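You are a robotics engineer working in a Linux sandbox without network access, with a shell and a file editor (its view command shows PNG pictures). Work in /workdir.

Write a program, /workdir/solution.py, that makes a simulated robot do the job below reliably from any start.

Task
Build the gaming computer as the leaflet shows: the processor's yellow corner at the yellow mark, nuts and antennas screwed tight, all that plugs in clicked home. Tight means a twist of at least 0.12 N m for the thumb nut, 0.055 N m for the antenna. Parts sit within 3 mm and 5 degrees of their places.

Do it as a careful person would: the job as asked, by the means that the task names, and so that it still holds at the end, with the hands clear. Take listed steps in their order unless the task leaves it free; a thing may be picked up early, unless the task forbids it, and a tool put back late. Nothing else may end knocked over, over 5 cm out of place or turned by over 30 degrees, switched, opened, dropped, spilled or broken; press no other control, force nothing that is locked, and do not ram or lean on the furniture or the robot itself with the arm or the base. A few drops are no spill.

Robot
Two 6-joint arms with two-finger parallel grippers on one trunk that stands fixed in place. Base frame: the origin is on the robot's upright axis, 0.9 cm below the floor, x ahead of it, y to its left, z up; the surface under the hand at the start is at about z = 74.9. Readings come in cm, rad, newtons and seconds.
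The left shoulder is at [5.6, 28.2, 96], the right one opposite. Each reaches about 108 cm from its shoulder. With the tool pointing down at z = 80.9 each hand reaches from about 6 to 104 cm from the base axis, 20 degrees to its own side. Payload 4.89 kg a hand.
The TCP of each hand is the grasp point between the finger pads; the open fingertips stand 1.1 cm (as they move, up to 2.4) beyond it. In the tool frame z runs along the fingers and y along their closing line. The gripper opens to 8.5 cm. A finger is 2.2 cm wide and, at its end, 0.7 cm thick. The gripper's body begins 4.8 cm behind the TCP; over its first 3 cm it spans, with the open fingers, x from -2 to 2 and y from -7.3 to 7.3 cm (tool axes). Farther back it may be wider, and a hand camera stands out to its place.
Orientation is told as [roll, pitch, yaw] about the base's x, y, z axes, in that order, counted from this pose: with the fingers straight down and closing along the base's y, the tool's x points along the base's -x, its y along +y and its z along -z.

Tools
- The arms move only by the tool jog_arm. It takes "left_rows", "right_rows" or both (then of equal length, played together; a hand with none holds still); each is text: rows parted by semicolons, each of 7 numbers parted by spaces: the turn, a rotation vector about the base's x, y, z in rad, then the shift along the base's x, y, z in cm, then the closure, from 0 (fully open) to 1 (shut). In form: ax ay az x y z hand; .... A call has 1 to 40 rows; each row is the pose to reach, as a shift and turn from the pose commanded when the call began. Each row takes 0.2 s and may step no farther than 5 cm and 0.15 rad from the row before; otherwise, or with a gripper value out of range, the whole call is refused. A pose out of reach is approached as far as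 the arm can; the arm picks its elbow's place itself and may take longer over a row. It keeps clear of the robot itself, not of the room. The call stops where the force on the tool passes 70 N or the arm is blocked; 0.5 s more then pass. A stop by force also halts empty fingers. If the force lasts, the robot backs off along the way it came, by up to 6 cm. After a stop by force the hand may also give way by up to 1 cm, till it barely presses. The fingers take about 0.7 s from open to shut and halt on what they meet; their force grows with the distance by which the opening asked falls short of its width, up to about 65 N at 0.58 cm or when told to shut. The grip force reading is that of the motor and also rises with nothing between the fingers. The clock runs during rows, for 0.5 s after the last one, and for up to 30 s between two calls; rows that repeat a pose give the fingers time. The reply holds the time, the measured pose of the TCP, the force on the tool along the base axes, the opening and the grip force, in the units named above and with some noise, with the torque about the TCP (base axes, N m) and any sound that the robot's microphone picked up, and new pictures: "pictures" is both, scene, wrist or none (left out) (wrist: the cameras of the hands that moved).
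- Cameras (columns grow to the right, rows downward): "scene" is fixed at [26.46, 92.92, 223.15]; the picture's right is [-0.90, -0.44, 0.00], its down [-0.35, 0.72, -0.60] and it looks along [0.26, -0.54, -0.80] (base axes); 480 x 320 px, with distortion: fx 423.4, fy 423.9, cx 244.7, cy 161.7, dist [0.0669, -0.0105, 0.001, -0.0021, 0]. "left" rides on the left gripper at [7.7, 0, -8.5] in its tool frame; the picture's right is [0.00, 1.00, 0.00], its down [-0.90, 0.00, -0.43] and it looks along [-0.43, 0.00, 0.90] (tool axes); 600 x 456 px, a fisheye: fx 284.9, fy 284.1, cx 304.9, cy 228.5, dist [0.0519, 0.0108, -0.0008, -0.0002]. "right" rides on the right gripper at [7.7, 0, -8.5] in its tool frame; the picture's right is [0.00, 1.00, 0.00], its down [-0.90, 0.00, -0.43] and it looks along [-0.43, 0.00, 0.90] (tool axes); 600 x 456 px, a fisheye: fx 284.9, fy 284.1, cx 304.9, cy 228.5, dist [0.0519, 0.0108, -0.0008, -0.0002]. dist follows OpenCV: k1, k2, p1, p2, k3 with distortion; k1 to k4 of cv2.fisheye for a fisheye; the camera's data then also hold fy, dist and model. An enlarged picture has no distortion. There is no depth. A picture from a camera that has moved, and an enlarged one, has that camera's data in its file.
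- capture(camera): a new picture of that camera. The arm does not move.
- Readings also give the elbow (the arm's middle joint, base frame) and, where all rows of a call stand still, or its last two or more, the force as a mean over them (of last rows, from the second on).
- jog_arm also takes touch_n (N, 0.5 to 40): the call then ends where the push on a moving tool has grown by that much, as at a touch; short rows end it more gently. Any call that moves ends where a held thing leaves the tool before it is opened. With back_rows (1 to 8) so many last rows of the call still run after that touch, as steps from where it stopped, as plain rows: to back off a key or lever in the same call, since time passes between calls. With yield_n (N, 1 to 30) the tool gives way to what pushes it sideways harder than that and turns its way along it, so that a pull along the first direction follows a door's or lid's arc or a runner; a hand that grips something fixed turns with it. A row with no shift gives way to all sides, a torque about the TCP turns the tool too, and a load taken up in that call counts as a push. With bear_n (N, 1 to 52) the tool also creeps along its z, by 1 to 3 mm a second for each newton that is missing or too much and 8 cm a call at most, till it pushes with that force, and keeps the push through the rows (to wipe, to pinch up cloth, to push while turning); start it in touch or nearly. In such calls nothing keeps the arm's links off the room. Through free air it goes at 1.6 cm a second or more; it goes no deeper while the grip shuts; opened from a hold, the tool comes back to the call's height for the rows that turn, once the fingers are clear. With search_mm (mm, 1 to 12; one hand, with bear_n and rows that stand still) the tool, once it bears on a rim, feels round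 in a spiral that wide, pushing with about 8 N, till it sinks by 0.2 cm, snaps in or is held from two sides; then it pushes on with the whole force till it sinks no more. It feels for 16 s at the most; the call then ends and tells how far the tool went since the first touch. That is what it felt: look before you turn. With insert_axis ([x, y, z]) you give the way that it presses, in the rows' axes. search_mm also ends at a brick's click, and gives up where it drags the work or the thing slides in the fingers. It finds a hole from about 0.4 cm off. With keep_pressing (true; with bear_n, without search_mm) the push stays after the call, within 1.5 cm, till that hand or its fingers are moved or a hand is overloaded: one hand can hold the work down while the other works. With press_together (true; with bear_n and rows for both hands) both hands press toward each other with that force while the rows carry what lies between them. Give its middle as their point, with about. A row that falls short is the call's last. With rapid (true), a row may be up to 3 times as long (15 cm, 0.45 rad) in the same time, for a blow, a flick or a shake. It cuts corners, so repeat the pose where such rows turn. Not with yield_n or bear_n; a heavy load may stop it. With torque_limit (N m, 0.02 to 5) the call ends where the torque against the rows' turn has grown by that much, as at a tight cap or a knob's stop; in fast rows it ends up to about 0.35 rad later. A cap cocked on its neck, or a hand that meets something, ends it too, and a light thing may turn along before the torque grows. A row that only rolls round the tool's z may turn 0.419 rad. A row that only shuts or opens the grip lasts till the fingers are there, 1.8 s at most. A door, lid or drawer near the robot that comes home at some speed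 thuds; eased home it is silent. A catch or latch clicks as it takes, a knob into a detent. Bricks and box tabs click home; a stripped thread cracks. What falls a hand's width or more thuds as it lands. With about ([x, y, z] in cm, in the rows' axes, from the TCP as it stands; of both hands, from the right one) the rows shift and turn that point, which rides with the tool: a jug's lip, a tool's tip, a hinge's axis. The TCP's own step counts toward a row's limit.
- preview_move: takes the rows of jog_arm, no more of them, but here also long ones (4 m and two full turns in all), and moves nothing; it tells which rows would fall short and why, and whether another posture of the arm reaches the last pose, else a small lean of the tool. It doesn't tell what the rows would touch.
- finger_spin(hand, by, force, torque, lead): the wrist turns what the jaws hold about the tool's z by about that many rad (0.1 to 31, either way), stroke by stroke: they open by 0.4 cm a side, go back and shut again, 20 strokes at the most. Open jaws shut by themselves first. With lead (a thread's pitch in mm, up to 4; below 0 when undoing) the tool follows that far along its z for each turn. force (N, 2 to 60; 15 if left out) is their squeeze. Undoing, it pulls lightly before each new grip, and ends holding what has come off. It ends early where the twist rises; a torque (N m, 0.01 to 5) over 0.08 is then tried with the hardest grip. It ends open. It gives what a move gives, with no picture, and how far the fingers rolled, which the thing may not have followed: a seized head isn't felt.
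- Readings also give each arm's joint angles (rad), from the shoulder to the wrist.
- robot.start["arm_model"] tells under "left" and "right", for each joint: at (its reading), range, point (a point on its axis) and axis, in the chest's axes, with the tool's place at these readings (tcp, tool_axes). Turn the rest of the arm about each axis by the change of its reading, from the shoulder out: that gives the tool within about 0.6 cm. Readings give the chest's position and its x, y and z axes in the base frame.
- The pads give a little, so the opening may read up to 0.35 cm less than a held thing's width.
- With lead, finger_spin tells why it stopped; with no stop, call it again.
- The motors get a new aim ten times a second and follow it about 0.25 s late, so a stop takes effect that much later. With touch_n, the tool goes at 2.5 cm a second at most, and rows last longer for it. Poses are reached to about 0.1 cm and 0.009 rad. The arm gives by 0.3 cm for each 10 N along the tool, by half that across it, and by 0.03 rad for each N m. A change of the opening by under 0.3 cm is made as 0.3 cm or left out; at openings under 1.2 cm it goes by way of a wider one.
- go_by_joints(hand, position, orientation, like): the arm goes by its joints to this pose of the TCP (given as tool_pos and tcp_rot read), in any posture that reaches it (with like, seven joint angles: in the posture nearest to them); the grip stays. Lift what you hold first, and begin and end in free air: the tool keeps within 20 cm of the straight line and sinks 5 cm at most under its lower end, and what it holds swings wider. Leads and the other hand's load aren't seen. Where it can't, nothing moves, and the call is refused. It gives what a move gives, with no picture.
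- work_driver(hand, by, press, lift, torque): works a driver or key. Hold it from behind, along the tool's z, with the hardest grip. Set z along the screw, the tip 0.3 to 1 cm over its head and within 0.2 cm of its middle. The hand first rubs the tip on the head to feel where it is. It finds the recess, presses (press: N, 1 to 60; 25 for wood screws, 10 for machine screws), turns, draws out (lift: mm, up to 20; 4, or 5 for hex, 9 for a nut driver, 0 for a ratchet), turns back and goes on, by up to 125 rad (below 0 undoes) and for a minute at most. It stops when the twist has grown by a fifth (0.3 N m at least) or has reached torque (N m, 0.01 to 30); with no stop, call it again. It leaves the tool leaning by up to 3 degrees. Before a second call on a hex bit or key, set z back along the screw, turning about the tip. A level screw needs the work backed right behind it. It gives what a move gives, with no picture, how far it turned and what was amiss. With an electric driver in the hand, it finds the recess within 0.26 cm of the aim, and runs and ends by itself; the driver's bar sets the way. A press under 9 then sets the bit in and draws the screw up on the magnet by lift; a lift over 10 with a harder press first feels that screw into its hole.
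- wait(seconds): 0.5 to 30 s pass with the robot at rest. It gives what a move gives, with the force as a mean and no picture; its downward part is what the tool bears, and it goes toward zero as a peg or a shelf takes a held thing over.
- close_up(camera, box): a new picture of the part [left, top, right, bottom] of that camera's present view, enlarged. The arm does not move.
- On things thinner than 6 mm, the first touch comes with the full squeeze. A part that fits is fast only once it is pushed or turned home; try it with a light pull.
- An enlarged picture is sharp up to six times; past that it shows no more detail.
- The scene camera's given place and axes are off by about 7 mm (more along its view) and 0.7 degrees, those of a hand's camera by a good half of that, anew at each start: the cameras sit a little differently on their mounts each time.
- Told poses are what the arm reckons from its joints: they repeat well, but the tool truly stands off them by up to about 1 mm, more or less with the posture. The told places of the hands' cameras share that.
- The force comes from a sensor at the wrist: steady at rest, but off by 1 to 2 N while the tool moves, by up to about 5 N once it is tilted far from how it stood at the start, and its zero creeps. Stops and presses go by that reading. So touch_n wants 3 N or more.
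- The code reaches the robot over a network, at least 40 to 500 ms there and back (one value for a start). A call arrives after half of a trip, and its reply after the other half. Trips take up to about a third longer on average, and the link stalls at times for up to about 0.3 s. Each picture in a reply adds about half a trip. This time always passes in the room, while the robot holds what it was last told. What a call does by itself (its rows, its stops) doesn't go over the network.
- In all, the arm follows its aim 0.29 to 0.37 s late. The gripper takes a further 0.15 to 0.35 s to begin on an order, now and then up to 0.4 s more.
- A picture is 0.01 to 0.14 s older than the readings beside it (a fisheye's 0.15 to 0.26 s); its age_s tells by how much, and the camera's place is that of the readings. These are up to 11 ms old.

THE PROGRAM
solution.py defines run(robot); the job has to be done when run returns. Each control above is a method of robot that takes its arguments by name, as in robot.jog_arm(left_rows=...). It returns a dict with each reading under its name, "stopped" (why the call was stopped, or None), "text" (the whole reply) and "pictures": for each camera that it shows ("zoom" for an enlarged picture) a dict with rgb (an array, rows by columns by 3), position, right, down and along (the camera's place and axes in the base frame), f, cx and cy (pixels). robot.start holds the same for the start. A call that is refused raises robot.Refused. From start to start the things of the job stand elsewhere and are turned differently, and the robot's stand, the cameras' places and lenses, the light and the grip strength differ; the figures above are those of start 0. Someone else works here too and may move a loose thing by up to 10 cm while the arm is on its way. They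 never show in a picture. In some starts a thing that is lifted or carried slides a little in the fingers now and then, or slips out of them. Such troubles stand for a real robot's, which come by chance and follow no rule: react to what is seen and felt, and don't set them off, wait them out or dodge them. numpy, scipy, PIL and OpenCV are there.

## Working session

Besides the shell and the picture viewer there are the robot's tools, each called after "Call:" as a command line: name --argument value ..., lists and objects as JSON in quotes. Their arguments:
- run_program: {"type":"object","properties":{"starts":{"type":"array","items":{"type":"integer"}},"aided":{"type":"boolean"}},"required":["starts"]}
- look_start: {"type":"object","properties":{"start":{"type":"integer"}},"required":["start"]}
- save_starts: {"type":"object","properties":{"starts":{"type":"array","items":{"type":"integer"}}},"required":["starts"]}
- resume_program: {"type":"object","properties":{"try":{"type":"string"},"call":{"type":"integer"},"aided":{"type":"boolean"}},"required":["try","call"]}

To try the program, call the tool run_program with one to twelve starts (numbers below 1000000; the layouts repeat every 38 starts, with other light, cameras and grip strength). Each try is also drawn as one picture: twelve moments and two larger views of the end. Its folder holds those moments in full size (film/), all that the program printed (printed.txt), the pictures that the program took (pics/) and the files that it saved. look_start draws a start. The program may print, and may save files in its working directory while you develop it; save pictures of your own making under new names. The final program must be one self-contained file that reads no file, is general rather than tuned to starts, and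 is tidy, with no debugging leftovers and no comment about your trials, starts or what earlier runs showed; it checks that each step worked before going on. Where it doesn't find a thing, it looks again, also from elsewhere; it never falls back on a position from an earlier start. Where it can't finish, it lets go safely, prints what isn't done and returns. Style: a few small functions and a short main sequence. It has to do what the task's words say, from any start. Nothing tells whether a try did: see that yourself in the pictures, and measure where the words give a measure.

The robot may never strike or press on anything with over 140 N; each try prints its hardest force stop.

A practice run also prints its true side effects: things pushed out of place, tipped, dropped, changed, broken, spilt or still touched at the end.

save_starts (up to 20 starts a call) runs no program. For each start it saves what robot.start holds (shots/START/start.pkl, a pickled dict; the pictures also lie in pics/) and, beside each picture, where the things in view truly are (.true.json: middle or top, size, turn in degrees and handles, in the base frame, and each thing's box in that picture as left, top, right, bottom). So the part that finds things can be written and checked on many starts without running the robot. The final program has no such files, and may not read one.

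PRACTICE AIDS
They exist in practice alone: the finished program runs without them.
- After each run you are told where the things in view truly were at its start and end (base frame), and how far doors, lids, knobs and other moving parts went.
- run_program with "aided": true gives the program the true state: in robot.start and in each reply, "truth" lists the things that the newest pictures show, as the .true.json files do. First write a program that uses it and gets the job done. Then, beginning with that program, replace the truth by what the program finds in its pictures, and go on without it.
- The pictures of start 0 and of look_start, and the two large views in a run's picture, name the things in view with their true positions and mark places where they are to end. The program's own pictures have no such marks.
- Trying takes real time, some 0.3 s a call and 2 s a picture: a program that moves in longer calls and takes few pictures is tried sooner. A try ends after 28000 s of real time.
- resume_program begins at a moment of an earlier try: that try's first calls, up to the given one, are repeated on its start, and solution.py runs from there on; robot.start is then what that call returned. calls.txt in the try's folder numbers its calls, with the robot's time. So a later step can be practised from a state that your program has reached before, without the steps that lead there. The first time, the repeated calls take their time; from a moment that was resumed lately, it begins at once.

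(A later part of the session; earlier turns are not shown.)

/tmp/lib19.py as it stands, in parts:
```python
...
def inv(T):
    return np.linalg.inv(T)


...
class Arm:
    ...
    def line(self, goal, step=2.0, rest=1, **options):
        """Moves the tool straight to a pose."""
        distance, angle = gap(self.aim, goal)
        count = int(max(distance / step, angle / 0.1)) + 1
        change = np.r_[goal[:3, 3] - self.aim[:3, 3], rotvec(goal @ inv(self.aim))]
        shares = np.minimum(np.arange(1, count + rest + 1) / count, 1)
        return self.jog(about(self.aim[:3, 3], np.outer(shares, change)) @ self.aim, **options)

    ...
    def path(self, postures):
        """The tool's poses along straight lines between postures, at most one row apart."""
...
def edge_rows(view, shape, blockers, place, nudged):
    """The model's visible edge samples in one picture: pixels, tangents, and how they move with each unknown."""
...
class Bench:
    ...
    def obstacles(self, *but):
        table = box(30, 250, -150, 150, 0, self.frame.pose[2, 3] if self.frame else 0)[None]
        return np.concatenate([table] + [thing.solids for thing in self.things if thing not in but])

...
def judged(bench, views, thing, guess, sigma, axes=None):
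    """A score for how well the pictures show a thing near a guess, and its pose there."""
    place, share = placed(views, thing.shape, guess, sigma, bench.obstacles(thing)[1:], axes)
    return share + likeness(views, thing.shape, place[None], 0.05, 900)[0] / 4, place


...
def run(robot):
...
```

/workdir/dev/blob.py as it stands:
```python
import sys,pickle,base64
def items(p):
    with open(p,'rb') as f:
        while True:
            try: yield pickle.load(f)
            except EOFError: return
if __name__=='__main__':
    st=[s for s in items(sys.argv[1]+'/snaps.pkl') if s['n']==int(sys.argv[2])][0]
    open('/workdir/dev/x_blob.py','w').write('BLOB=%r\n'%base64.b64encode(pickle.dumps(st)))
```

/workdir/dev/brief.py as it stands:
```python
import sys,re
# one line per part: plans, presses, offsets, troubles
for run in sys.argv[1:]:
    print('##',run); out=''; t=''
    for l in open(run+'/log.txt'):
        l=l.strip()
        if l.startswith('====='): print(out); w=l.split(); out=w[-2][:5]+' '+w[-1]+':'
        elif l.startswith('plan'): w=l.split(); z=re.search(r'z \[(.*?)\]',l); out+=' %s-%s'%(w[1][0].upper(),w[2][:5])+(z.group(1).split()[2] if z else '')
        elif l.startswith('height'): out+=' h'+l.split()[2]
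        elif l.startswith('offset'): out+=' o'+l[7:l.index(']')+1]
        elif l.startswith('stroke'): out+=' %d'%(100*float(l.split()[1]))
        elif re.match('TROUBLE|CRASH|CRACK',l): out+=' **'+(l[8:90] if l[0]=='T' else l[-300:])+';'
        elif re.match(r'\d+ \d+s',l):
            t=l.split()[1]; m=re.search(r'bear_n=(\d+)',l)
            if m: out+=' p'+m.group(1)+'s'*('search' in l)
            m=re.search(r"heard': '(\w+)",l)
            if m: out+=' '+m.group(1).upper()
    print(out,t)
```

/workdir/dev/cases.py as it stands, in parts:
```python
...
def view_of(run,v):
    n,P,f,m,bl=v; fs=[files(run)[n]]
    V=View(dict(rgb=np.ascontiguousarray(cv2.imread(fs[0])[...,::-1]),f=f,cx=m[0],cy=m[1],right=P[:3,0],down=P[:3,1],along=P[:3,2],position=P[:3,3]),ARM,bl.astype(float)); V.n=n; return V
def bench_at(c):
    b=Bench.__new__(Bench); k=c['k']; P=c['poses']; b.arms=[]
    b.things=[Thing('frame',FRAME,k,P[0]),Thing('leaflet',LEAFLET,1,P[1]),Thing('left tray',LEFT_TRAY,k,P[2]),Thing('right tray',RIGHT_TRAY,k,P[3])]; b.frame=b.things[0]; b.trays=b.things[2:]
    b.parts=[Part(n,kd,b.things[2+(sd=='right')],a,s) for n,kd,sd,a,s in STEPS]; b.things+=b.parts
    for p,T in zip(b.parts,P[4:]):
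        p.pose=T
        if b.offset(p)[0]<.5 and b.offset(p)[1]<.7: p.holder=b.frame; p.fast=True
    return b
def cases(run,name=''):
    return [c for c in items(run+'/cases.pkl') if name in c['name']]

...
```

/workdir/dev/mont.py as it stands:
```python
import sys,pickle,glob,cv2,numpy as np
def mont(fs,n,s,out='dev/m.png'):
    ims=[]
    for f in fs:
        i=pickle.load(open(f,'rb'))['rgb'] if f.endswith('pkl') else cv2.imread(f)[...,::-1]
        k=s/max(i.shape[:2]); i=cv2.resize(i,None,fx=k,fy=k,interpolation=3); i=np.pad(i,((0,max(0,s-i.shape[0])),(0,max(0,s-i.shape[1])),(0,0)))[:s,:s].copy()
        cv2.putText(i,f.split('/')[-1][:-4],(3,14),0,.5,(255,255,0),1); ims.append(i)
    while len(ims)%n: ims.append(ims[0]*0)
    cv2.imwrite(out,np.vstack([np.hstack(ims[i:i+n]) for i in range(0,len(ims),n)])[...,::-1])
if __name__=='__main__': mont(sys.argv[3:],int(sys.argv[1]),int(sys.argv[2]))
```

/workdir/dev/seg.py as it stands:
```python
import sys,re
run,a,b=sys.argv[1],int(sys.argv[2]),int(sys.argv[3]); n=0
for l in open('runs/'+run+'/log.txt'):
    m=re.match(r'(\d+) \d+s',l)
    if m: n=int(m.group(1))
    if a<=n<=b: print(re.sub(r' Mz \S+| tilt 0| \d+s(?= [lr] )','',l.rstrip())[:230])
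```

```bash
cd /workdir; cat /tmp/sim.txt | cut -c1-260; grep -H CRACKTEST runs/019_start*/log.txt | cut -c10-200
```

```text
0 pr:L0 co:L0 nu:L0/l0:195 nu:L0/l0:195 fa:L0 fa:L0 si:L0 st:R0 st:R15 mo:R0 ca:R0 ca:R30 dr:R0 dr:R0 dr:R0 ke:R0 an:L0/l0:195 an:L0/l0:195
1 pr:L0 co:L0 nu:L0/l0:195 nu:L0/l0:195 fa:L0 fa:L0 si:L0 st:R7 st:R15 mo:R0 ca:R0 ca:Rp-25/7Rp-25/7Rh8L8 dr:R0 dr:R0 dr:R7 ke:R15 an:L0/l0:195 an:L0/l0:195
2 pr:L0 co:R7 nu:L7/r0:195 nu:L7/r0:195 fa:L0 fa:R30 si:L23r st:R0 st:R7 mo:R0 ca:R0 ca:R0 dr:R0 dr:R7 dr:R0 ke:R0 an:L7/r0:195 an:L23/r0:195
3 pr:L0 co:L0 nu:L0/l0:195 nu:L0/r0:195 fa:L0 fa:L0 si:L0 st:R0 st:R0 mo:R0 ca:R0 ca:Rh8L8 dr:R15 dr:R23 dr:R15 ke:R15 an:L0/l0:195 an:L0/l0:195
4 pr:L0 co:L0 nu:L0/l0:195 nu:L0/r0:195 fa:L0 fa:L0 si:L0 st:R7 st:R15 mo:R0 ca:R0 ca:Rp-15/5Rp-13/5Rh7L0 dr:R23 dr:R15 dr:R23 ke:R30 an:L0/l0:195 an:L0/r0:195
5 pr:L8 co:L23 nu:L23/r30:90 nu:L7/r0:195 fa:L15 fa:L23 si:L15 st:R0 st:R15 mo:R7 ca:R7 ca:R38 dr:R0 dr:R0 dr:R0 ke:R0 an:L38/r38:105 an:L23/l38:105
6 pr:L8 co:L15 nu:L23/l30:105 nu:L7/l0:195 fa:L23 fa:L15 si:L0 st:L30 st:L45 mo:Rd3L0 ca:Rh15Lh8R23 ca:**FAIL(16s) dr:R0 dr:R23r dr:R23r ke:R7 an:L30/l45:90 an:L15/l30:105
7 pr:L0 co:L0 nu:L0/l0:195 nu:L0/l0:195 fa:L0 fa:L0 si:L0 st:L0 st:L0 mo:L7 ca:L15 ca:Rp-15/4Rp-15/5Rh7L0 dr:L30 dr:L38 dr:L45 ke:L0 an:L0/r0:195 an:L0/l0:195
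8 pr:L0 co:L7 nu:L15/l23:135 nu:L0/l0:195 fa:L15 fa:L0 si:L0 st:R0 st:R7 mo:R0 ca:R0 ca:Rh6L0 dr:R0 dr:R0 dr:R0 ke:R0 an:L23/r30:105 an:L7/l0:195
9 pr:L0 co:L0 nu:L0/r0:195 nu:L0/l0:195 fa:L0 fa:L0 si:L0 st:R0 st:R15 mo:R0 ca:R0 ca:R8 dr:R23 dr:R30 dr:R15 ke:R23 an:L0/r0:195 an:L0/l0:195
10 pr:L0 co:L0 nu:L0/l0:195 nu:L0/l0:195 fa:L0 fa:L0 si:L0 st:R7 st:R0 mo:R7 ca:R0 ca:Rp-12/5Rp-16/5Rp-12/5Rh8L0(12s) dr:R0 dr:R0 dr:R0 ke:R7 an:L0/l0:195 an:L0/l0:195
11 pr:L0 co:L0 nu:L0/l0:195 nu:L0/r0:195 fa:L0 fa:L0 si:L0 st:R0 st:R7 mo:R0 ca:R0 ca:Rh8L8 dr:R15 dr:R7 dr:R15 ke:R23 an:L0/l0:195 an:L0/r0:195
12 pr:L0 co:L0 nu:L0/l0:195 nu:L0/l0:195 fa:L0 fa:L0 si:L0 st:L15 st:Rh5L0 mo:Rd4L7 ca:Rh8L23 ca:Rh7L0 dr:R30 dr:R30 dr:R30 ke:L30 an:L0/r0:195 an:L0/l0:195
13 pr:L8 co:L7 nu:L7/l0:195 nu:L15/r0:195 fa:L23 fa:L0 si:L0 st:R0 st:R15 mo:R0 ca:R0 ca:Rp-16/5Rh6L8 dr:R0 dr:R0 dr:R0 ke:R0 an:L7/l15:120 an:L0/l0:195
14 pr:L0 co:L0 nu:L0/l0:195 nu:L0/l0:195 fa:L0 fa:L7 si:L0 st:L0 st:L7 mo:L15 ca:R23 ca:Lh8R0 dr:L30 dr:L38 dr:L45 ke:L0 an:L0/l0:195 an:L0/l0:195
15 pr:L0 co:L0 nu:L0/l0:195 nu:L0/l0:195 fa:L0 fa:L7 si:L0 st:R7 st:R7 mo:R0 ca:R0 ca:Rp-24/6Rp-12/3Rh7L8(20s) dr:R0 dr:R0 dr:R0 ke:R7 an:L0/l0:195 an:L0/l0:195
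16 pr:L0 co:L0 nu:L0/l0:195 nu:L0/l0:195 fa:L0 fa:L0 si:L0 st:R7 st:R0 mo:R7 ca:R0 ca:Rh7L15 dr:R0 dr:R0 dr:R0 ke:R7 an:L0/l0:195 an:L0/l0:195
17 pr:L8 co:L7 nu:L15/l22:120 nu:L0/l0:195 fa:L15 fa:L7 si:L0 st:R0 st:R7 mo:R0 ca:R7 ca:Rp-6/4Rp-6/4Rp-7/2Rp-9/3Rp-2/1Rp-13/5Rh8L0(59s) dr:R0 dr:R0 dr:R7 ke:R0 an:L23/l38:90 an:L15/l23:135
18 pr:Ld7R23 co:L15 nu:L23/l30:90 nu:L7/l23:135 fa:L23 fa:L15 si:L0 st:R7 st:R0 mo:R7 ca:R0 ca:R23 dr:R0 dr:R0 dr:R0 ke:R0 an:L38/l45:75 an:L15/l30:120
19 pr:L0 co:L0 nu:L0/l0:195 nu:L0/l0:195 fa:L0 fa:L7 si:L0 st:L15 st:L15 mo:Rd3L0 ca:Rh14Lh7R15 ca:Rp-20/6Rp-6/3Rh7L8 dr:R30 dr:R30 dr:R30 ke:L23 an:L0/r0:195 an:L0/r0:195
20 pr:L0 co:L0 nu:L0/l0:195 nu:L0/l0:195 fa:L0 fa:L7 si:L0 st:R0 st:R7 mo:R0 ca:R0 ca:Rh7L0 dr:R8 dr:R8 dr:R8 ke:R8 an:L0/r0:195 an:L0/l0:195
21 pr:Ld4R0 co:L15r nu:L23/r0:195 nu:L15/r0:195 fa:L8r fa:L23r si:Ld3R0 st:R0 st:R7 mo:R15 ca:R30r ca:Rh11Lh4R15 dr:R38 dr:R45 dr:R38 ke:R15 an:L15/r0:195 an:L38/r0:195
22 pr:L0 co:L0 nu:L0/l0:195 nu:L0/l0:195 fa:L0 fa:L0 si:L0 st:R7 st:R7 mo:R0 ca:R0 ca:Rp3/1Rp6/2Lh9R8(11s) dr:R0 dr:R0 dr:R7 ke:R7 an:L0/l0:195 an:L0/l0:195
23 pr:L0 co:L0 nu:L0/l0:195 nu:L0/l0:195 fa:L0 fa:L0 si:L7 st:R0 st:R0 mo:R7 ca:R7 ca:Rp9/4Rp1/4Lh8R8 dr:R15 dr:R38 dr:R30 ke:R0 an:L0/r0:195 an:L15/r0:195
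24 pr:L0 co:L7 nu:L7/r0:195 nu:L0/r0:195 fa:L0 fa:L15r si:Ld3R0 st:R0 st:R0 mo:R0 ca:R7 ca:Rh10Lh4R0 dr:R7 dr:R23 dr:R15 ke:R0 an:L15/r0:195 an:L23/r0:195
25 pr:Ld5R0 co:R15 nu:L23/r0:195 nu:L15/r0:195 fa:R38 fa:L30r si:Ld3R0 st:R7 st:R0 mo:R0 ca:R7 ca:R0 dr:R7 dr:R15 dr:R7 ke:R0 an:L23/r0:195 an:L45/r0:195
start0/log.txt:CRACKTEST 124.0 .12 .0 123.0 ; .2 .0 120.0 ; .3 .087 107.0 ; .5 .785 61.0 ; 1.1 .157 63.0 ;
start13/log.txt:CRACKTEST 107.0 .12 .0 100.0 ; .2 .0 91.0 ; .3 .0 80.0 ; .5 1.501 21.0 ; 1.1 1.501 19.0 ;
start14/log.txt:CRACKTEST 26.0 .12 .157 23.0 ; .2 .017 19.0 ; .3 .0 8.0 ; .5 1.501 .0 ; 1.1 1.501 -2.0 ;
start17/log.txt:CRACKTEST -96.0 .12 .0 -98.0 ; .2 .0 -100.0 ; .3 .017 -119.0 ; .5 1.501 -179.0 ; 1.1 1.501 98.0 ;
start2/log.txt:CRACKTEST 161.0 .12 .0 160.0 ; .2 .0 157.0 ; .3 .0 142.0 ; .5 1.501 58.0 ; 1.1 1.501 -10.0 ;
start21/log.txt:CRACKTEST 105.0 .12 .0 104.0 ; .2 .0 101.0 ; .3 .0 87.0 ; .5 1.501 24.0 ; 1.1 1.501 -36.0 ;
start22/log.txt:CRACKTEST -88.0 .12 .017 -89.0 ; .2 .0 -92.0 ; .3 .017 -103.0 ; .5 1.047 -168.0 ; 1.1 1.501 -168.0 ;
start23/log.txt:CRACKTEST 177.0 .12 .0 176.0 ; .2 .0 174.0 ; .3 .0 166.0 ; .5 .873 109.0 ; 1.1 1.501 66.0 ;
start24/log.txt:CRACKTEST -98.0 .12 .0 -98.0 ; .2 .017 -99.0 ; .3 .017 -108.0 ; .5 .803 -168.0 ; 1.1 1.501 -179.0 ;
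start5/log.txt:CRACKTEST 156.0 .12 .0 155.0 ; .2 .017 152.0 ; .3 .017 142.0 ; .5 .628 95.0 ; 1.1 1.501 86.0 ;
start9/log.txt:CRACKTEST -51.0 .12 .017 -51.0 ; .2 .017 -54.0 ; .3 .017 -62.0 ; .5 1.501 -96.0 ; 1.1 1.501 -98.0 ;
```

```bash
cd /workdir; for s in 18 22 9; do echo "## $s"; sed -n '/===== first memory/,$p' runs/019_start$s/log.txt | grep -E "^(watch f.*stick|watch s.*stick|TROUBLE|plan)" | head -12 | cut -c1-200; done; for s in 0 5; do echo "## $s"; sed -n '/===== graphics/,$p' runs/019_start$s/log.txt | grep -E "^(watch g|TROUBLE|plan|sharp)" | head -18 | cut -c1-200; done
```

```text
## 18
plan right mount .6 z [-0. .26 -.97] w .68
watch first memory stick .51/.76 .51/.75 [-.14 -.09 0.] [0. -0. .4] TRUE [-.13 .1 .02] tilt 0
watch first memory stick .54/.80 .60/.87 [-.01 0. 0.] [-0. 0. 0.] TRUE [-.12 .09 .02] tilt 0
watch first memory stick .41/.59 .37/.51 [0. 0. 0.] [-0. -0. 0.] TRUE [-.06 .21 .07] tilt 0
watch first memory stick .30/.43 .27/.42 [-.25 .2 .01] [1. .5 -1.8] TRUE [-.59 .97 -.55] tilt 0
TROUBLE 416 first memory stick it has slid in the fingers
plan right hand_over 9.3 z [-.01 -.12 -.99] w .68
watch first memory stick .24/.40 .28/.43 [0. 0. 0.] [0. -0. 0.] TRUE [-1.15 .56 -.15] tilt 31
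watch first memory stick .23/.26 .28/.40 [0. 0. 0.] [-0. 0. -0.] TRUE [.84 1.04 -2.57] tilt 31
TROUBLE 419 first memory stick the first memory stick is not where it was
plan right hand_over 9.5 z [-.01 -.12 -.99] w .68
watch first memory stick .12/.20 .25/.33 [0. 0. 0.] [-0. -0. 0.] TRUE [2. -.81 -1.63] tilt 84
## 22
plan right mount .2 z [-0. .13 -.99] w .63
watch first memory stick .55/1.06 .57/1.08 [.01 -.04 .01] [0. -0. .2] TRUE [.02 -.03 -.05] tilt 0
watch first memory stick .62/.86 .64/.91 [-.01 0. .01] [0. 0. 0.] TRUE [.04 -.03 -.05] tilt 0
watch first memory stick .41/.60 .37/.56 [0. 0. 0.] [-0. -0. 0.] TRUE [.02 -.02 -0.] tilt 0
watch first memory stick .26/.42 .25/.37 [.47 .14 .07] [1.6 -5.4 0.] TRUE [2.5 .93 .62] tilt 0
TROUBLE 364 first memory stick it has slid in the fingers
plan right mount .0 z [-.01 .65 -.76] w .63
watch first memory stick .12/.24 .13/.27 [0. 0. 0.] [-0. -0. -0.] TRUE [1.78 .6 2.01] tilt 33
watch first memory stick .13/.39 .19/.26 [0. 0. 0.] [-0. 0. -0.] TRUE [2.62 .91 3.34] tilt 33
TROUBLE 368 first memory stick the first memory stick is not where it was
plan right mount .0 z [-.01 .65 -.76] w .63
watch first memory stick .08/.24 .20/.33 [0. 0. 0.] [-0. -0. -0.] TRUE [1.48 .52 4.] tilt 51
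## 9
plan right mount .3 z [-0. .13 -.99] w .64
watch first memory stick .57/.81 .58/.82 [.1 -.02 .01] [0. -0. -.2] TRUE [-.12 -.01 .11] tilt 0
watch first memory stick .36/.51 .45/.64 [-.14 -.05 .14] [-.5 -0. 0.] TRUE [.03 .05 -.03] tilt 0
watch first memory stick .44/.60 .54/.71 [0. 0. 0.] [-0. -0. -0.] TRUE [-.09 .15 -0.] tilt 0
watch first memory stick .28/.48 .39/.55 [-.01 -.25 .07] [-4.6 .2 0.] TRUE [-.11 -.22 .41] tilt 0
TROUBLE 388 first memory stick it has slid in the fingers
plan right mount .0 z [0. .07 -1.] w .64
watch first memory stick .31/.49 .44/.64 [.01 -.22 .36] [-2.9 .4 0.] TRUE [-.1 -.04 .07] tilt 4
watch first memory stick .45/.63 .48/.65 [0. -.02 -0.] [-0. -0. .1] TRUE [-.11 .02 .08] tilt 1
watch first memory stick .64/.90 .55/.80 [-0. .01 .04] [-.1 -.2 0.] TRUE [-.05 .01 -.04] tilt 0
plan right mount .5 z [-0. .26 -.97] w .64
watch second memory stick .59/.84 .54/.81 [.05 -.03 .01] [0. -0. -.1] TRUE [-.08 -0. .11] tilt 0
## 0
sharpen .30/.66 .29/.66 .26/.38 .29/.40 [95.21 -20.11 78.49] up [.04 -.12 .99] TRUE [-.01 .01 .01] tilt 7
sharpen .32/.69 .33/.72 .22/.38 .18/.25 [95.19 -20.09 78.45] up [.03 -.13 .99] TRUE [.01 -.01 .05] tilt 7
sharpen .33/.68 .34/.68 .24/.45 .26/.39 [95.23 -20.1 78.52] up [.04 -.11 .99] TRUE [-.03 -0. -.02] tilt 7
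sharpen .29/.67 .28/.68 .15/.22 .19/.24 [95.2 -20.12 78.49] up [.04 -.12 .99] TRUE [-0. .02 .01] tilt 7
sharpen .19/.37 .18/.38 .17/.24 .15/.20 [91.63 -22.98 80.64] up [.08 -.08 .99] TRUE [3.57 2.88 -2.14] tilt 7
sharpen .32/.69 .37/.69 .28/.41 .28/.41 [94.95 -19.95 78.55] up [.03 -.22 .97] TRUE [.25 -.15 -.05] tilt 7
sharpen .29/.64 .29/.64 .17/.18 .18/.23 [95.21 -20.1 78.5] up [.03 -.12 .99] TRUE [-.01 0. 0.] tilt 7
plan right mount 1.4 z [-.5 0. -.87] w 2.30
watch graphics card .44/.72 .40/.71 [.05 .06 0.] [0. -.2 -.1] TRUE [-.04 -.07 .05] tilt 7
watch graphics card .46/.84 .44/.80 [-.02 .02 -.01] [.1 .1 -0.] TRUE [-.02 -.09 .06] tilt 7
watch graphics card .38/.54 .41/.55 [0. 0. 0.] [-0. 0. 0.] TRUE [0. -.09 .07] tilt 0
watch graphics card .28/.44 .32/.48 [.03 .1 -.14] [1.5 -.2 -.2] TRUE [-.03 -.01 .02] tilt 0
watch graphics card .27/.43 .29/.43 [0. 0. 0.] [-0. -0. -0.] TRUE [-.06 .02 .03] tilt 0
watch graphics card .34/.47 .33/.43 [-0. -.11 .04] [-.1 .1 0.] TRUE [-.07 -.32 -2.14] tilt 0
TROUBLE 479 graphics card it has slid in the fingers
plan right mount .3 z [-.59 -0. -.8] w 2.30
watch graphics card .22/.22 .17/.16 [0. 0. 0.] [0. 0. 0.] TRUE [.01 -.14 -2.23] tilt 6
watch graphics card .23/.26 .16/.29 [0. 0. 0.] [0. -0. 0.] TRUE [.02 -.27 .09] tilt 6
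## 5
sharpen .36/.68 .37/.70 .31/.55 .24/.33 [93.72 -22.55 77.02] up [-0. 0. 1.] TRUE [.08 -.05 -.12] tilt 0
sharpen .45/.80 .43/.80 .20/.33 .20/.34 [93.75 -22.58 76.9] up [-.01 .01 1.] TRUE [.05 -.02 0.] tilt 0
plan right mount 5.1 z [-.61 0. -.79] w 2.30
watch graphics card .73/1.00 .72/.96 [.04 .05 0.] [-.1 -.6 .1] TRUE [0. -.08 -0.] tilt 0
watch graphics card .68/1.04 .68/.93 [.02 -0. -.01] [-.1 -.5 -.1] TRUE [-.01 -.07 .01] tilt 0
watch graphics card .27/.38 .37/.48 [0. 0. 0.] [0. -0. 0.] TRUE [0. -.07 -0.] tilt 1
watch graphics card .38/.46 .03/-.01 [.36 -.05 .21] [.2 2.6 .5] TRUE [-.97 -.02 -4.58] tilt 1
TROUBLE 499 graphics card it has slid in the fingers
plan right hand_over 10.3 z [-.8 .01 -.6] w 2.30
watch graphics card .16/.28 .03/.15 [0. 0. 0.] [0. -0. -0.] TRUE [3.47 .96 -3.04] tilt 59
watch graphics card .14/.21 .06/.05 [0. 0. 0.] [0. 0. -0.] TRUE [2.93 .3 -3.11] tilt 59
TROUBLE 502 graphics card the graphics card is not where it was
plan right hand_over 11.0 z [-.8 .01 -.6] w 2.30
watch graphics card .03/.13 .26/.34 [0. 0. 0.] [-0. 0. -0.] TRUE [3.26 -.61 -2.68] tilt 55
watch graphics card .17/.29 .20/.27 [0. 0. 0.] [0. 0. 0.] TRUE [3.58 -.72 -2.97] tilt 55
TROUBLE 505 graphics card the graphics card is not where it was
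plan right hand_over 10.4 z [-.8 .01 -.6] w 2.30
watch graphics card .06/.17 .22/.34 [0. 0. 0.] [0. -0. -0.] TRUE [1.01 .26 -4.61] tilt 21
```

```bash
cd /workdir; cat > dev/ov.py <<'E'
# overlay of the prior pose and a refit for recorded watch cases: RUN:N ...
from cases import *
from mont import mont
fs=[]
for a in sys.argv[3:]:
    run,n,*nm=a.split(':'); run='runs/'+run
    c=[c for c in cases(run,nm[0] if nm else '') if c['n']==int(n) and (nm or c['name']!='frame')][0]; b=bench_at(c); p=[t for t in b.things if t.name==c['name']][0]
    v=view_of(run,c['views'][-1]); s,P=judged(b,[v],p,p.pose,c['sigma'],c['axes']); im=np.ascontiguousarray(v.rgb[...,::-1]); L=inv(v.pose)@P
    px,tn,*_=edge_rows(v,p.shape,np.concatenate([b.obstacles(p)[1:],v.blockers]),L,[L])
    for q,t in zip(px,tn): cv2.line(im,tuple(np.rint((q-2*t)*16).astype(int).tolist()),tuple(np.rint((q+2*t)*16).astype(int).tolist()),(255,0,255),1,8,4)
    f='/tmp/%s_%s_%.2f.png'%(run[-2:],n,s); cv2.imwrite(f,im); fs.append(f); print(a,v.focal,v.size,'%.2f'%s)
mont(fs,int(sys.argv[1]),int(sys.argv[2]))
E
python - <<'E'
import sys; sys.path.insert(0,'dev')
from blob import items
for s,k in((18,'memory'),(22,'memory'),(9,'memory'),(0,'graph'),(5,'graph')):
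    print(s,[(c['n'],c['axes'] is not None) for c in items('runs/019_start%d/cases.pkl'%s) if k in c['name']][:7])
E
```

```text
18 [(406, False), (408, False), (415, True), (416, True), (418, True), (419, True), (421, True)]
22 [(354, False), (356, False), (363, True), (364, True), (367, True), (368, True), (371, True)]
9 [(378, False), (380, False), (387, True), (388, True), (391, True), (394, True), (404, False)]
0 [(465, False), (467, False), (474, True), (475, True), (478, True), (479, True), (482, True)]
5 [(489, False), (491, False), (498, True), (499, True), (501, True), (502, True), (504, True)]
```

```bash
cd /workdir; python dev/ov.py 3 600 019_start18:415 019_start22:363 019_start9:387 019_start0:474 019_start0:478 019_start5:498
```

```text
019_start18:415 392.4 [600 600] 0.63
019_start22:363 395.0 [600 600] 0.55
019_start9:387 408.3 [600 600] 0.59
019_start0:474 326.9 [600 600] 0.52
019_start0:478 319.2 [600 600] 0.46
019_start5:498 251.9 [600 600] 0.40
```

View /workdir/dev/m.png

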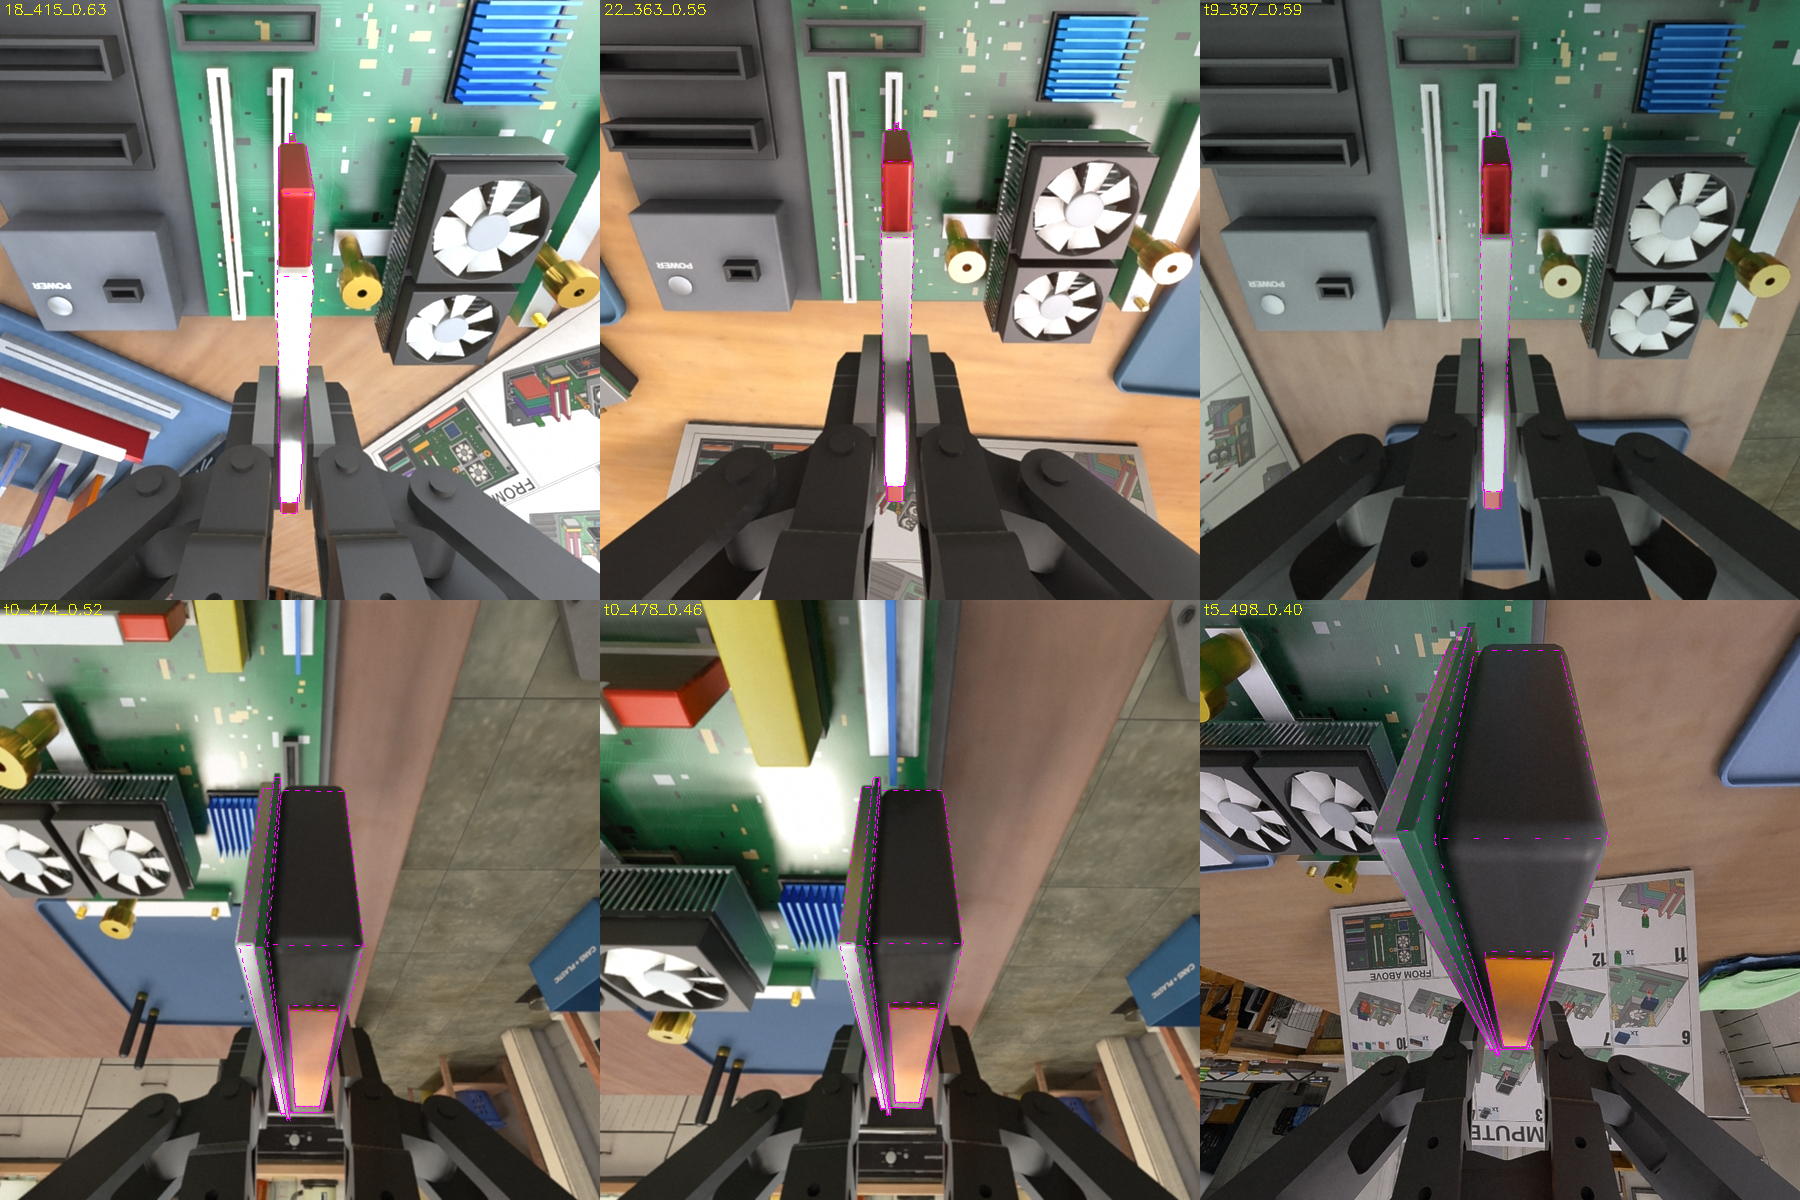

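```bash
cd /workdir; sed -n '/===== second memory/,$p' runs/019_start23/log.txt | head -40 | cut -c1-170; echo; sed -n '/===== flash/,$p' runs/019_start21/log.txt | grep -E "^(watch|TROUBLE|plan|sharp)" | head -12 | cut -c1-200;  python dev/brief.py runs/019_start{14,17} | cut -c1-420
```

```text
===== second memory stick 339
snap 339
plan right mount .7 z [-0. .13 -.99] w .64
340 893s r 28 [82.8 -23.94 89.4] F [-1.3 -.4 .6] Mz .01 w 1.39 .0 
watch second memory stick .40/.64 .44/.69 [-.03 .04 .01] [.1 0. .1] TRUE [-.01 .01 .05] tilt 0
342 895s r 4 [82.82 -23.96 83.64] F [-1.6 -.4 .5] Mz .02 w 1.39 .0 
watch second memory stick .41/.67 .40/.66 [-.02 .02 -0.] [.1 0. 0.] TRUE [.02 -.01 .05] tilt 0
344 897s r 2 [82.75 -23.92 82.02] F [-1.2 -.4 .6] Mz .02 w 1.39 .1 
345 899s r 6 touch_n=4 [82.79 -23.92 80.14] F [-1.3 -.5 .6] Mz .01 w 1.39 .2 
346 901s r 2 [82.79 -23.93 80.14] F [-1.7 -.7 1.2] Mz .01 w .72 51.4 
347 904s r 7 [82.77 -23.94 83.06] F [-1.2 -.3 -.5] Mz .01 w .67 52.3 
348 910s r 28 [76.08 6.11 91.7] F [-1.6 .8 .9] Mz .03 w .72 51.6 
watch frame .53/.93 [.01 .01 0.] [0. 0. 0.] TRUE [-.04 -.03 -.29] tilt 0
watch second memory stick .28/.43 .32/.47 [0. 0. 0.] [-0. -0. -0.] TRUE [-.1 .08 -.31] tilt 4
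watch second memory stick .26/.38 .29/.38 [0. 0. 0.] [-0. -0. 0.] TRUE [.67 .06 .93] tilt 4
TROUBLE 351 second memory stick the second memory stick is not where it was
plan right mount .3 z [-0. .13 -.99] w .64
352 915s r 4 [76.04 6.17 92.95] F [-1.5 0. -.3] Mz -.01 w .72 51.5 
watch frame .54/.93 [.01 -.06 .01] [0. 0. -0.] TRUE [-.06 .03 -.3] tilt 0
watch second memory stick .31/.42 .26/.38 [0. 0. 0.] [-0. -0. 0.] TRUE [.47 .02 1.06] tilt 8
watch second memory stick .26/.20 .18/.27 [0. 0. 0.] [-0. -0. 0.] TRUE [-4.7 .07 -.82] tilt 8
TROUBLE 355 second memory stick the second memory stick is not where it was
plan right mount .3 z [-0. .13 -.99] w .64
356 923s r 22 [54.79 -2.05 94.03] F [-.6 -1.7 3.6] Mz -.32 w .72 51.7 
watch frame .00/.00 .00/.00 [0. 0. 0.] [0. 0. -0.] TRUE [-.06 .03 -.3] tilt 0
TROUBLE 357 second memory stick the frame is not where it was
358 931s r 30 [42.03 -51.99 112.] F [-1.3 .5 -.4] Mz -.01 w .72 51.9 
359 937s l 26 [69.91 -9.79 106.53] F [-.4 -.4 .1] Mz -.01 w 3.97 .1 
miss [-.07 .08 -.13]
360 939s l 2 [69.91 -9.79 106.54] F [-.2 -.6 .2] Mz .01 w 8.47 .1 
plan right mount .3 z [-0. .13 -.99] w .64
362 948s l 26 [42. 52.01 112.01] F [1.2 -.5 -.1] Mz .02 w 8.47 .1 
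363 955s r 30 [54.66 -2.06 94.06] F [-.3 -1.5 3.3] Mz -.26 w .72 52.1 
watch frame .00/.00 .00/.00 [0. 0. 0.] [0. 0. 0.] TRUE [-.08 -.06 -.3] tilt 0
TROUBLE 364 second memory stick the frame is not where it was
365 962s r 30 [41.96 -52.05 112.03] F [-1. .4 -.5] Mz .0 w .72 51.7 
366 968s l 25 [68.59 -7.91 106.98] F [.8 .7 .7] Mz .01 w 8.47 .0 
plan right mount .3 z [-0. .13 -.99] w .64
368 977s l 25 [42.04 51.97 112.01] F [.5 -.7 -.2] Mz .0 w 8.47 .1 
369 984s r 30 [54.76 -2.03 94.02] F [.2 -1.5 3.3] Mz -.26 w .72 51.9 

plan right mount .4 z [0. -.26 -.97] w 1.66
watch flash key .20/.25 .15/.22 [0. 0. 0.] [0. 0. -0.] 
TROUBLE 683 flash key the flash key is not where it was
sharpen .21/.57 .24/.62 .21/.60 .25/.62 [69.7 -38. 77.37] up [-.01 .01 1.] 
sharpen .28/.66 .26/.61 .31/.68 .26/.63 [69.64 -37.85 77.4] up [-.02 .01 1.] 
plan right mount .4 z [0. -.26 -.97] w 1.66
watch flash key .13/.10 .21/.24 [0. 0. 0.] [0. 0. -0.] 
TROUBLE 697 flash key the flash key is not where it was
sharpen .20/.61 .20/.59 .21/.62 .20/.60 [69.67 -37.95 77.42] up [-.01 0. 1.] 
sharpen .33/.67 .30/.62 .32/.65 .32/.65 [69.65 -37.89 77.4] up [-0. .01 1.] 
plan right mount .4 z [0. -.26 -.97] w 1.66
watch flash key .19/.22 .19/.22 [0. 0. 0.] [0. 0. -0.] 
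## runs/019_start14

proce 24: L-mount-1. p8 h.02 p1 h.02 o[.03 .08 0.]
coole 47: L-mount-1. p8 h.43 p14 h-.02 p1 h0. o[.05 .02 .01]
nut 71: L-mount-1. p8 h.26 p1 h.26 o[.05 .28 0.] 1 2 0 -1 1 0 -2 -2 -2 0 0 3 1 5 7 8 12 7 0 -5 26 26 o[.02 .02 0.]
nut 190: L-mount-1. **198 second thumb nut it slipped out of the fingers; o[35.91 -2.73 0.] L-mount-1. p8 h.38 p1 h.38 o[.03 .22 0.] 1 0 2 -2 -1 -1 1 1 2 2 6 2 -4 -3 0 3 6 26 26 o[.03 .04 0.] **CRACKTEST 26.0 .12 .157 23.0 ; .2 .017 19.0 ; .3 .0 8.0 ; .5 1.501 .0 ; 1.1 1.501 -2.0 ;;
fan 332: L-mount-1. p8 h-.02 p25 h-.05 p38 h-.34 p1 h-.3 o[.09 -.02 .01] p20 p36 p52 SNAP p1 o[.14 -.03 .01]
fan 368: L-mount-.99 p8 h.11 p25 h.01 p38 h-.27 p1 h-.21 o[.12 .07 .01] p20 p36 SNAP p1 o[.13 -.04 .01]
sink 403: L-mount-1. p8 h.04 p25 h.01 p38 h-.35 p1 h-.33 o[.02 .12 .01] p20 p36 p52 p52 p1 o[.01 .11 .01] L-mount-1. p8 h.01 p25 h-.03 p38 h-.38 p1 h-.36 o[.02 .11 .01] p20 p36 p52 p52 p1 o[.01 .12 .01] L-mount-1. p8 h.01 p25 h-.03 p38 h-.35 p1 h-.34 o[.03 .09 .01] p20 p36 p52 p52 p1 o[.01 .12 0.] L-mount-1. p8 h-.05 p25 h-.09 p38 h-.4 p1 h-.39 o[.06 .13 .01] p20 p36 p52 p52 p1 o[.06 .14 0.] L-mount-1. p8 h0. p25 h-.
## runs/019_start17

proce 24: L-mount-.99 p8 h-0. p1 h-0. o[.04 .01 .01]
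coole 47: L-mount-.99 p8 h.01 p1 h0. o[.03 .01 0.]
nut 70: L-mount-.97 p8 h.33 p1 h.33 o[.08 .43 0.] -2 4 0 1 5 -2 0 1 -1 -2 0 -1 0 2 0 3 -2 0 -1 0 -3 26 26 o[.02 -.03 .01]
nut 193: L-mount-1. p8 h.39 p1 h.4 o[.06 .35 0.] 1 1 -1 0 1 -1 2 1 0 2 0 2 26 26 o[.02 .02 0.] **CRACKTEST -96.0 .12 .0 -98.0 ; .2 .0 -100.0 ; .3 .017 -119.0 ; .5 1.501 -179.0 ; 1.1 1.501 98.0 ;;
fan 297: L-mount-.97 **301 first fan the first fan is not where it was; o[26.48 -5.17 .18] L-mount-.97 **322 first fan the frame is not where it was; L-mount-.97 p8 h-.02 p25 SNAP h-.13 p1 h-.13 o[.15 -.02 .01]
fan 340: L-set_d-1. **350 second fan it has slid in the fingers; L-set_d-1. R-mount-.92 **368 second fan it has slid in the fingers; R-mount-.93 p8 h.17 p25 h.08 p38 h.07 p52 h.04 p1 h.06 o[.13 .03 .05] p20 p36 p52 p52 p1 o[.2 .15 .04] R-mount-.92 p8 h.22 p25 h.2 p25s SNAP h-.05 p1 h-.05 o[.15 -0. .01]
sink 425: L-push o[38.4 -1.6 .99] L-push o[40.89 -1.68 1.47] L-push o[42.96 -1.69 1.05] L-push o[44.77 -1.68 .94] L-push o[44.44 -1.72 .96] L-push o[44.65 -1.74 1.15] L-push o[44.13 -1.69 1.06] L-push o[44.38 -1.7 .93] L-push o[44.2 -1.58 .95] L-push o[45.17 -1.68 .93] L-push o[44.61 -1.68 1.12] L-push o[44.26 -1.75 1.04] L-push o[44.91 -1.67 1.13] L-push o[44.07 -1.68 1.07] L-push o[44.78 -1.72 .93] L-push o[44.41 -
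```

```bash
cd /workdir; python dev/seg.py 019_start14 403 465 | cut -c1-150; ls runs/019_start21/*key.jpg | head -6; python dev/mont.py 3 500 runs/019_start21/w0683_key.jpg $(ls runs/019_start21/s*key.jpg | sed -n 3,4p) $(ls runs/019_start14/w*sink.jpg | sed -n '4,6p')
```

```text
404 l 17 [74.37 62.52 87.75] F [-.1 .7 .3] w 3.89 .2
watch heat sink .70/1.11 .77/1.18 [.04 .05 .01] [0. -0. .1] TRUE [-.09 -.09 -.05]
406 l 4 [74.4 62.61 79.43] F [-.6 .8 .4] w 3.89 .1
watch heat sink .80/1.15 .85/1.21 [-.02 -.04 .02] [0. -0. 0.] TRUE [-.07 -.05 -.07]
408 l 2 [74.42 62.51 77.94] F [.1 1.4 .4] w 3.89 .1
409 l 5 touch_n=4 [74.39 62.51 76.61] F [.1 1.3 .1] w 3.89 .0
410 l 2 [74.39 62.51 76.63] F [-.3 1.8 0.] w 3.15 37.4
411 l 7 [74.46 62.53 79.62] F [-.3 1. -1.1] w 3.15 36.9
412 l 17 [70.89 20.64 88.18] F [-.5 1.3 .4] w 3.15 37.3
watch frame .45/.81 [-.01 .02 -.04] [0. 0. -0.] TRUE [-.03 -.03 -.37]
watch heat sink .69/1.06 .67/1.03 [-0. .03 -.07] [.6 .1 -.1] TRUE [.02 -.05 .06] tilt 1
415 l 4 [70.85 20.67 80.25] F [-.4 1.2 .1] w 3.15 36.9
watch frame .41/.58 [.02 0. -.01] [0. 0. 0.] TRUE [-.06 -.03 -.36]
watch heat sink .77/1.11 .72/1.07 [-0. .02 -.01] [.1 0. -.1] TRUE [-.05 -.08 -0.] tilt 1
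418 l 3 [70.87 20.67 79.51] F [-.5 1.4 .3] w 3.15 36.8
419 l 2 [71. 20.66 79.19] F [-.6 .8 0.] w 3.15 37.2
420 l 6 bear_n=8 [71. 20.64 78.43] F [-2.1 1.2 7.] w 3.15 36.6
height [.06 .04 0.]
421 l 6 bear_n=25 [71.02 20.63 78.4] F [-7.2 2.6 23.9] w 3.15 37.1
height [.08 .01 .01]
422 l 6 bear_n=38 [71.01 20.63 78.04] F [-11.4 3.9 37.3] w 3.15 36.4
height [.07 -.35 0.]
423 l 6 bear_n=1.5 [70.98 20.64 78.06] F [-.8 1.3 1.] w 3.15 37.2
height [.04 -.33 0.]
424 l 2 [70.96 20.64 77.98] F [-.8 .5 1.1] w 3.84 .1
425 l 4 [70.98 20.65 79.85] F [-.5 1. -.8] w 3.84 .1
426 l 2 [70.97 20.66 81.38] F [-.3 1.4 -.9] w 3.84 .0
watch frame .38/.58 [.05 -.02 -0.] [0. 0. .1] TRUE [-.11 -.01 -.36]
watch heat sink .70/1.07 .66/1.05 [-.02 -.02 .12] [.6 -.1 -.1] TRUE [.01 0. -.06]
offset [.02 .12 .01] False
snap 428
429 l 30 [71.03 20.69 87.86] F [-1.1 1.1 -.5] w .0 26.7
watch frame .44/.90 [-.03 -.02 -0.] [0. 0. -0.] TRUE [-.08 .01 -.35]
431 l 4 [71.03 20.7 80.28] F [-.8 1.2 .4] w .0 26.8
432 l 6 bear_n=20 [71.02 20.71 79.41] F [-5.9 2.7 20.3] w .0 27.1
433 l 6 bear_n=36 [71.02 20.71 79.4] F [-11.1 4.4 36.] w .0 27.1
434 l 6 bear_n=52 [71.02 20.72 79.38] F [-15.6 5.4 51.] w .0 26.9
435 l 6 bear_n=52 [71.02 20.71 79.38] F [-16.3 5.3 53.1] w .0 26.5
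436 l 6 bear_n=1.5 [71. 20.7 79.43] F [-1.4 1.4 1.1] w .0 27.4
437 l 2 [71.02 20.7 79.98] F [-.8 1.3 -.1] w .0 26.8
438 l 2 [71.01 20.69 81.52] F [-1.1 1.2 -.9] w .0 27.0
watch frame .39/.64 [.02 -.02 .05] [0. 0. 0.] TRUE [-.09 .03 -.4]
watch heat sink .69/.91 .65/.88 [-.01 0. .11] [-.3 .1 .2] TRUE [-.08 .01 -.09]
offset [.01 .11 .01] False
snap 440
plan left mount .0 z [0. 0. -1.] w 3.15
441 l 4 [71. 20.71 87.73] F [-1. 1. -.7] w 3.89 .0
watch heat sink .72/1.10 .79/1.15 [-.03 -.03 .02] [-.9 0. .3] TRUE [-.06 .05 -0.]
443 l 4 [70.93 20.67 81.27] F [-.5 1.2 0.] w 3.89 .0
watch heat sink .84/1.06 .89/1.10 [.01 0. .02] [0. -.1 0.] TRUE [-.07 .05 -.02]
445 l 2 [70.95 20.64 79.74] F [-1. 1.2 .6] w 3.89 .1
446 l 5 touch_n=4 [70.92 20.65 78.41] F [-.4 1.1 .6] w 3.89 .0
447 l 2 [70.93 20.65 78.42] F [-.3 1. 1.1] w 3.15 37.0
448 l 7 [70.96 20.68 81.43] F [-.7 .9 -.8] w 3.15 36.8
449 l 4 [70.99 20.65 88.24] F [-.7 .8 -.6] w 3.15 36.3
watch frame .44/.87 [-.02 .02 -.03] [0. 0. .1] TRUE [-.08 .01 -.37]
watch heat sink .81/1.25 [0. -.02 -.04] [0. -.1 -.1] TRUE [-0. .05 .1] tilt 1
452 l 4 [70.93 20.66 80.27] F [-1. .6 .1] w 3.15 36.3
watch frame .41/.64 [-.01 -.01 .02] [0. 0. -0.] TRUE [-.06 .02 -.39]
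watch heat sink .81/1.04 .75/.99 [0. 0. 0.] [-0. -0. 0.] TRUE [-.04 .04 .06] tilt 1
455 l 3 [70.92 20.67 79.56] F [-.9 .5 -.1] w 3.15 37.0
456 l 2 [70.96 20.65 79.22] F [-.6 1. -.4] w 3.15 36.8
457 l 6 bear_n=8 [70.99 20.63 78.41] F [-3.4 1.5 8.6] w 3.15 37.4
height [.04 .01 0.]
458 l 6 bear_n=25 [71. 20.63 78.37] F [-8.2 3.2 25.6] w 3.15 36.6
height [.05 -.03 0.]
459 l 6 bear_n=38 [71.01 20.58 78.02] F [-11.4 .7 39.] w 3.15 37.2
height [.1 -.38 0.]
460 l 6 bear_n=1.5 [70.99 20.59 78.04] F [-.1 .7 .2] w 3.15 36.5
height [.08 -.36 .01]
461 l 2 [70.99 20.59 78.04] F [-.2 .6 .1] w 3.84 .0
462 l 4 [70.99 20.62 79.8] F [-.4 .7 -.4] w 3.84 .1
463 l 2 [70.98 20.61 81.32] F [-.1 1.2 -.1] w 3.84 .1
watch frame .39/.64 [.03 .01 -0.] [0. 0. -0.] TRUE [-.09 .01 -.39]
watch heat sink .75/1.03 .72/1.00 [.01 .02 .11] [-.4 -0. 0.] TRUE [-0. -.02 -.08]
offset [.02 .11 .01] False
snap 465
runs/019_start21/s0690a_key.jpg
runs/019_start21/s0690b_key.jpg
runs/019_start21/s0695a_key.jpg
runs/019_start21/s0695b_key.jpg
runs/019_start21/s0704a_key.jpg
runs/019_start21/s0704b_key.jpg
```

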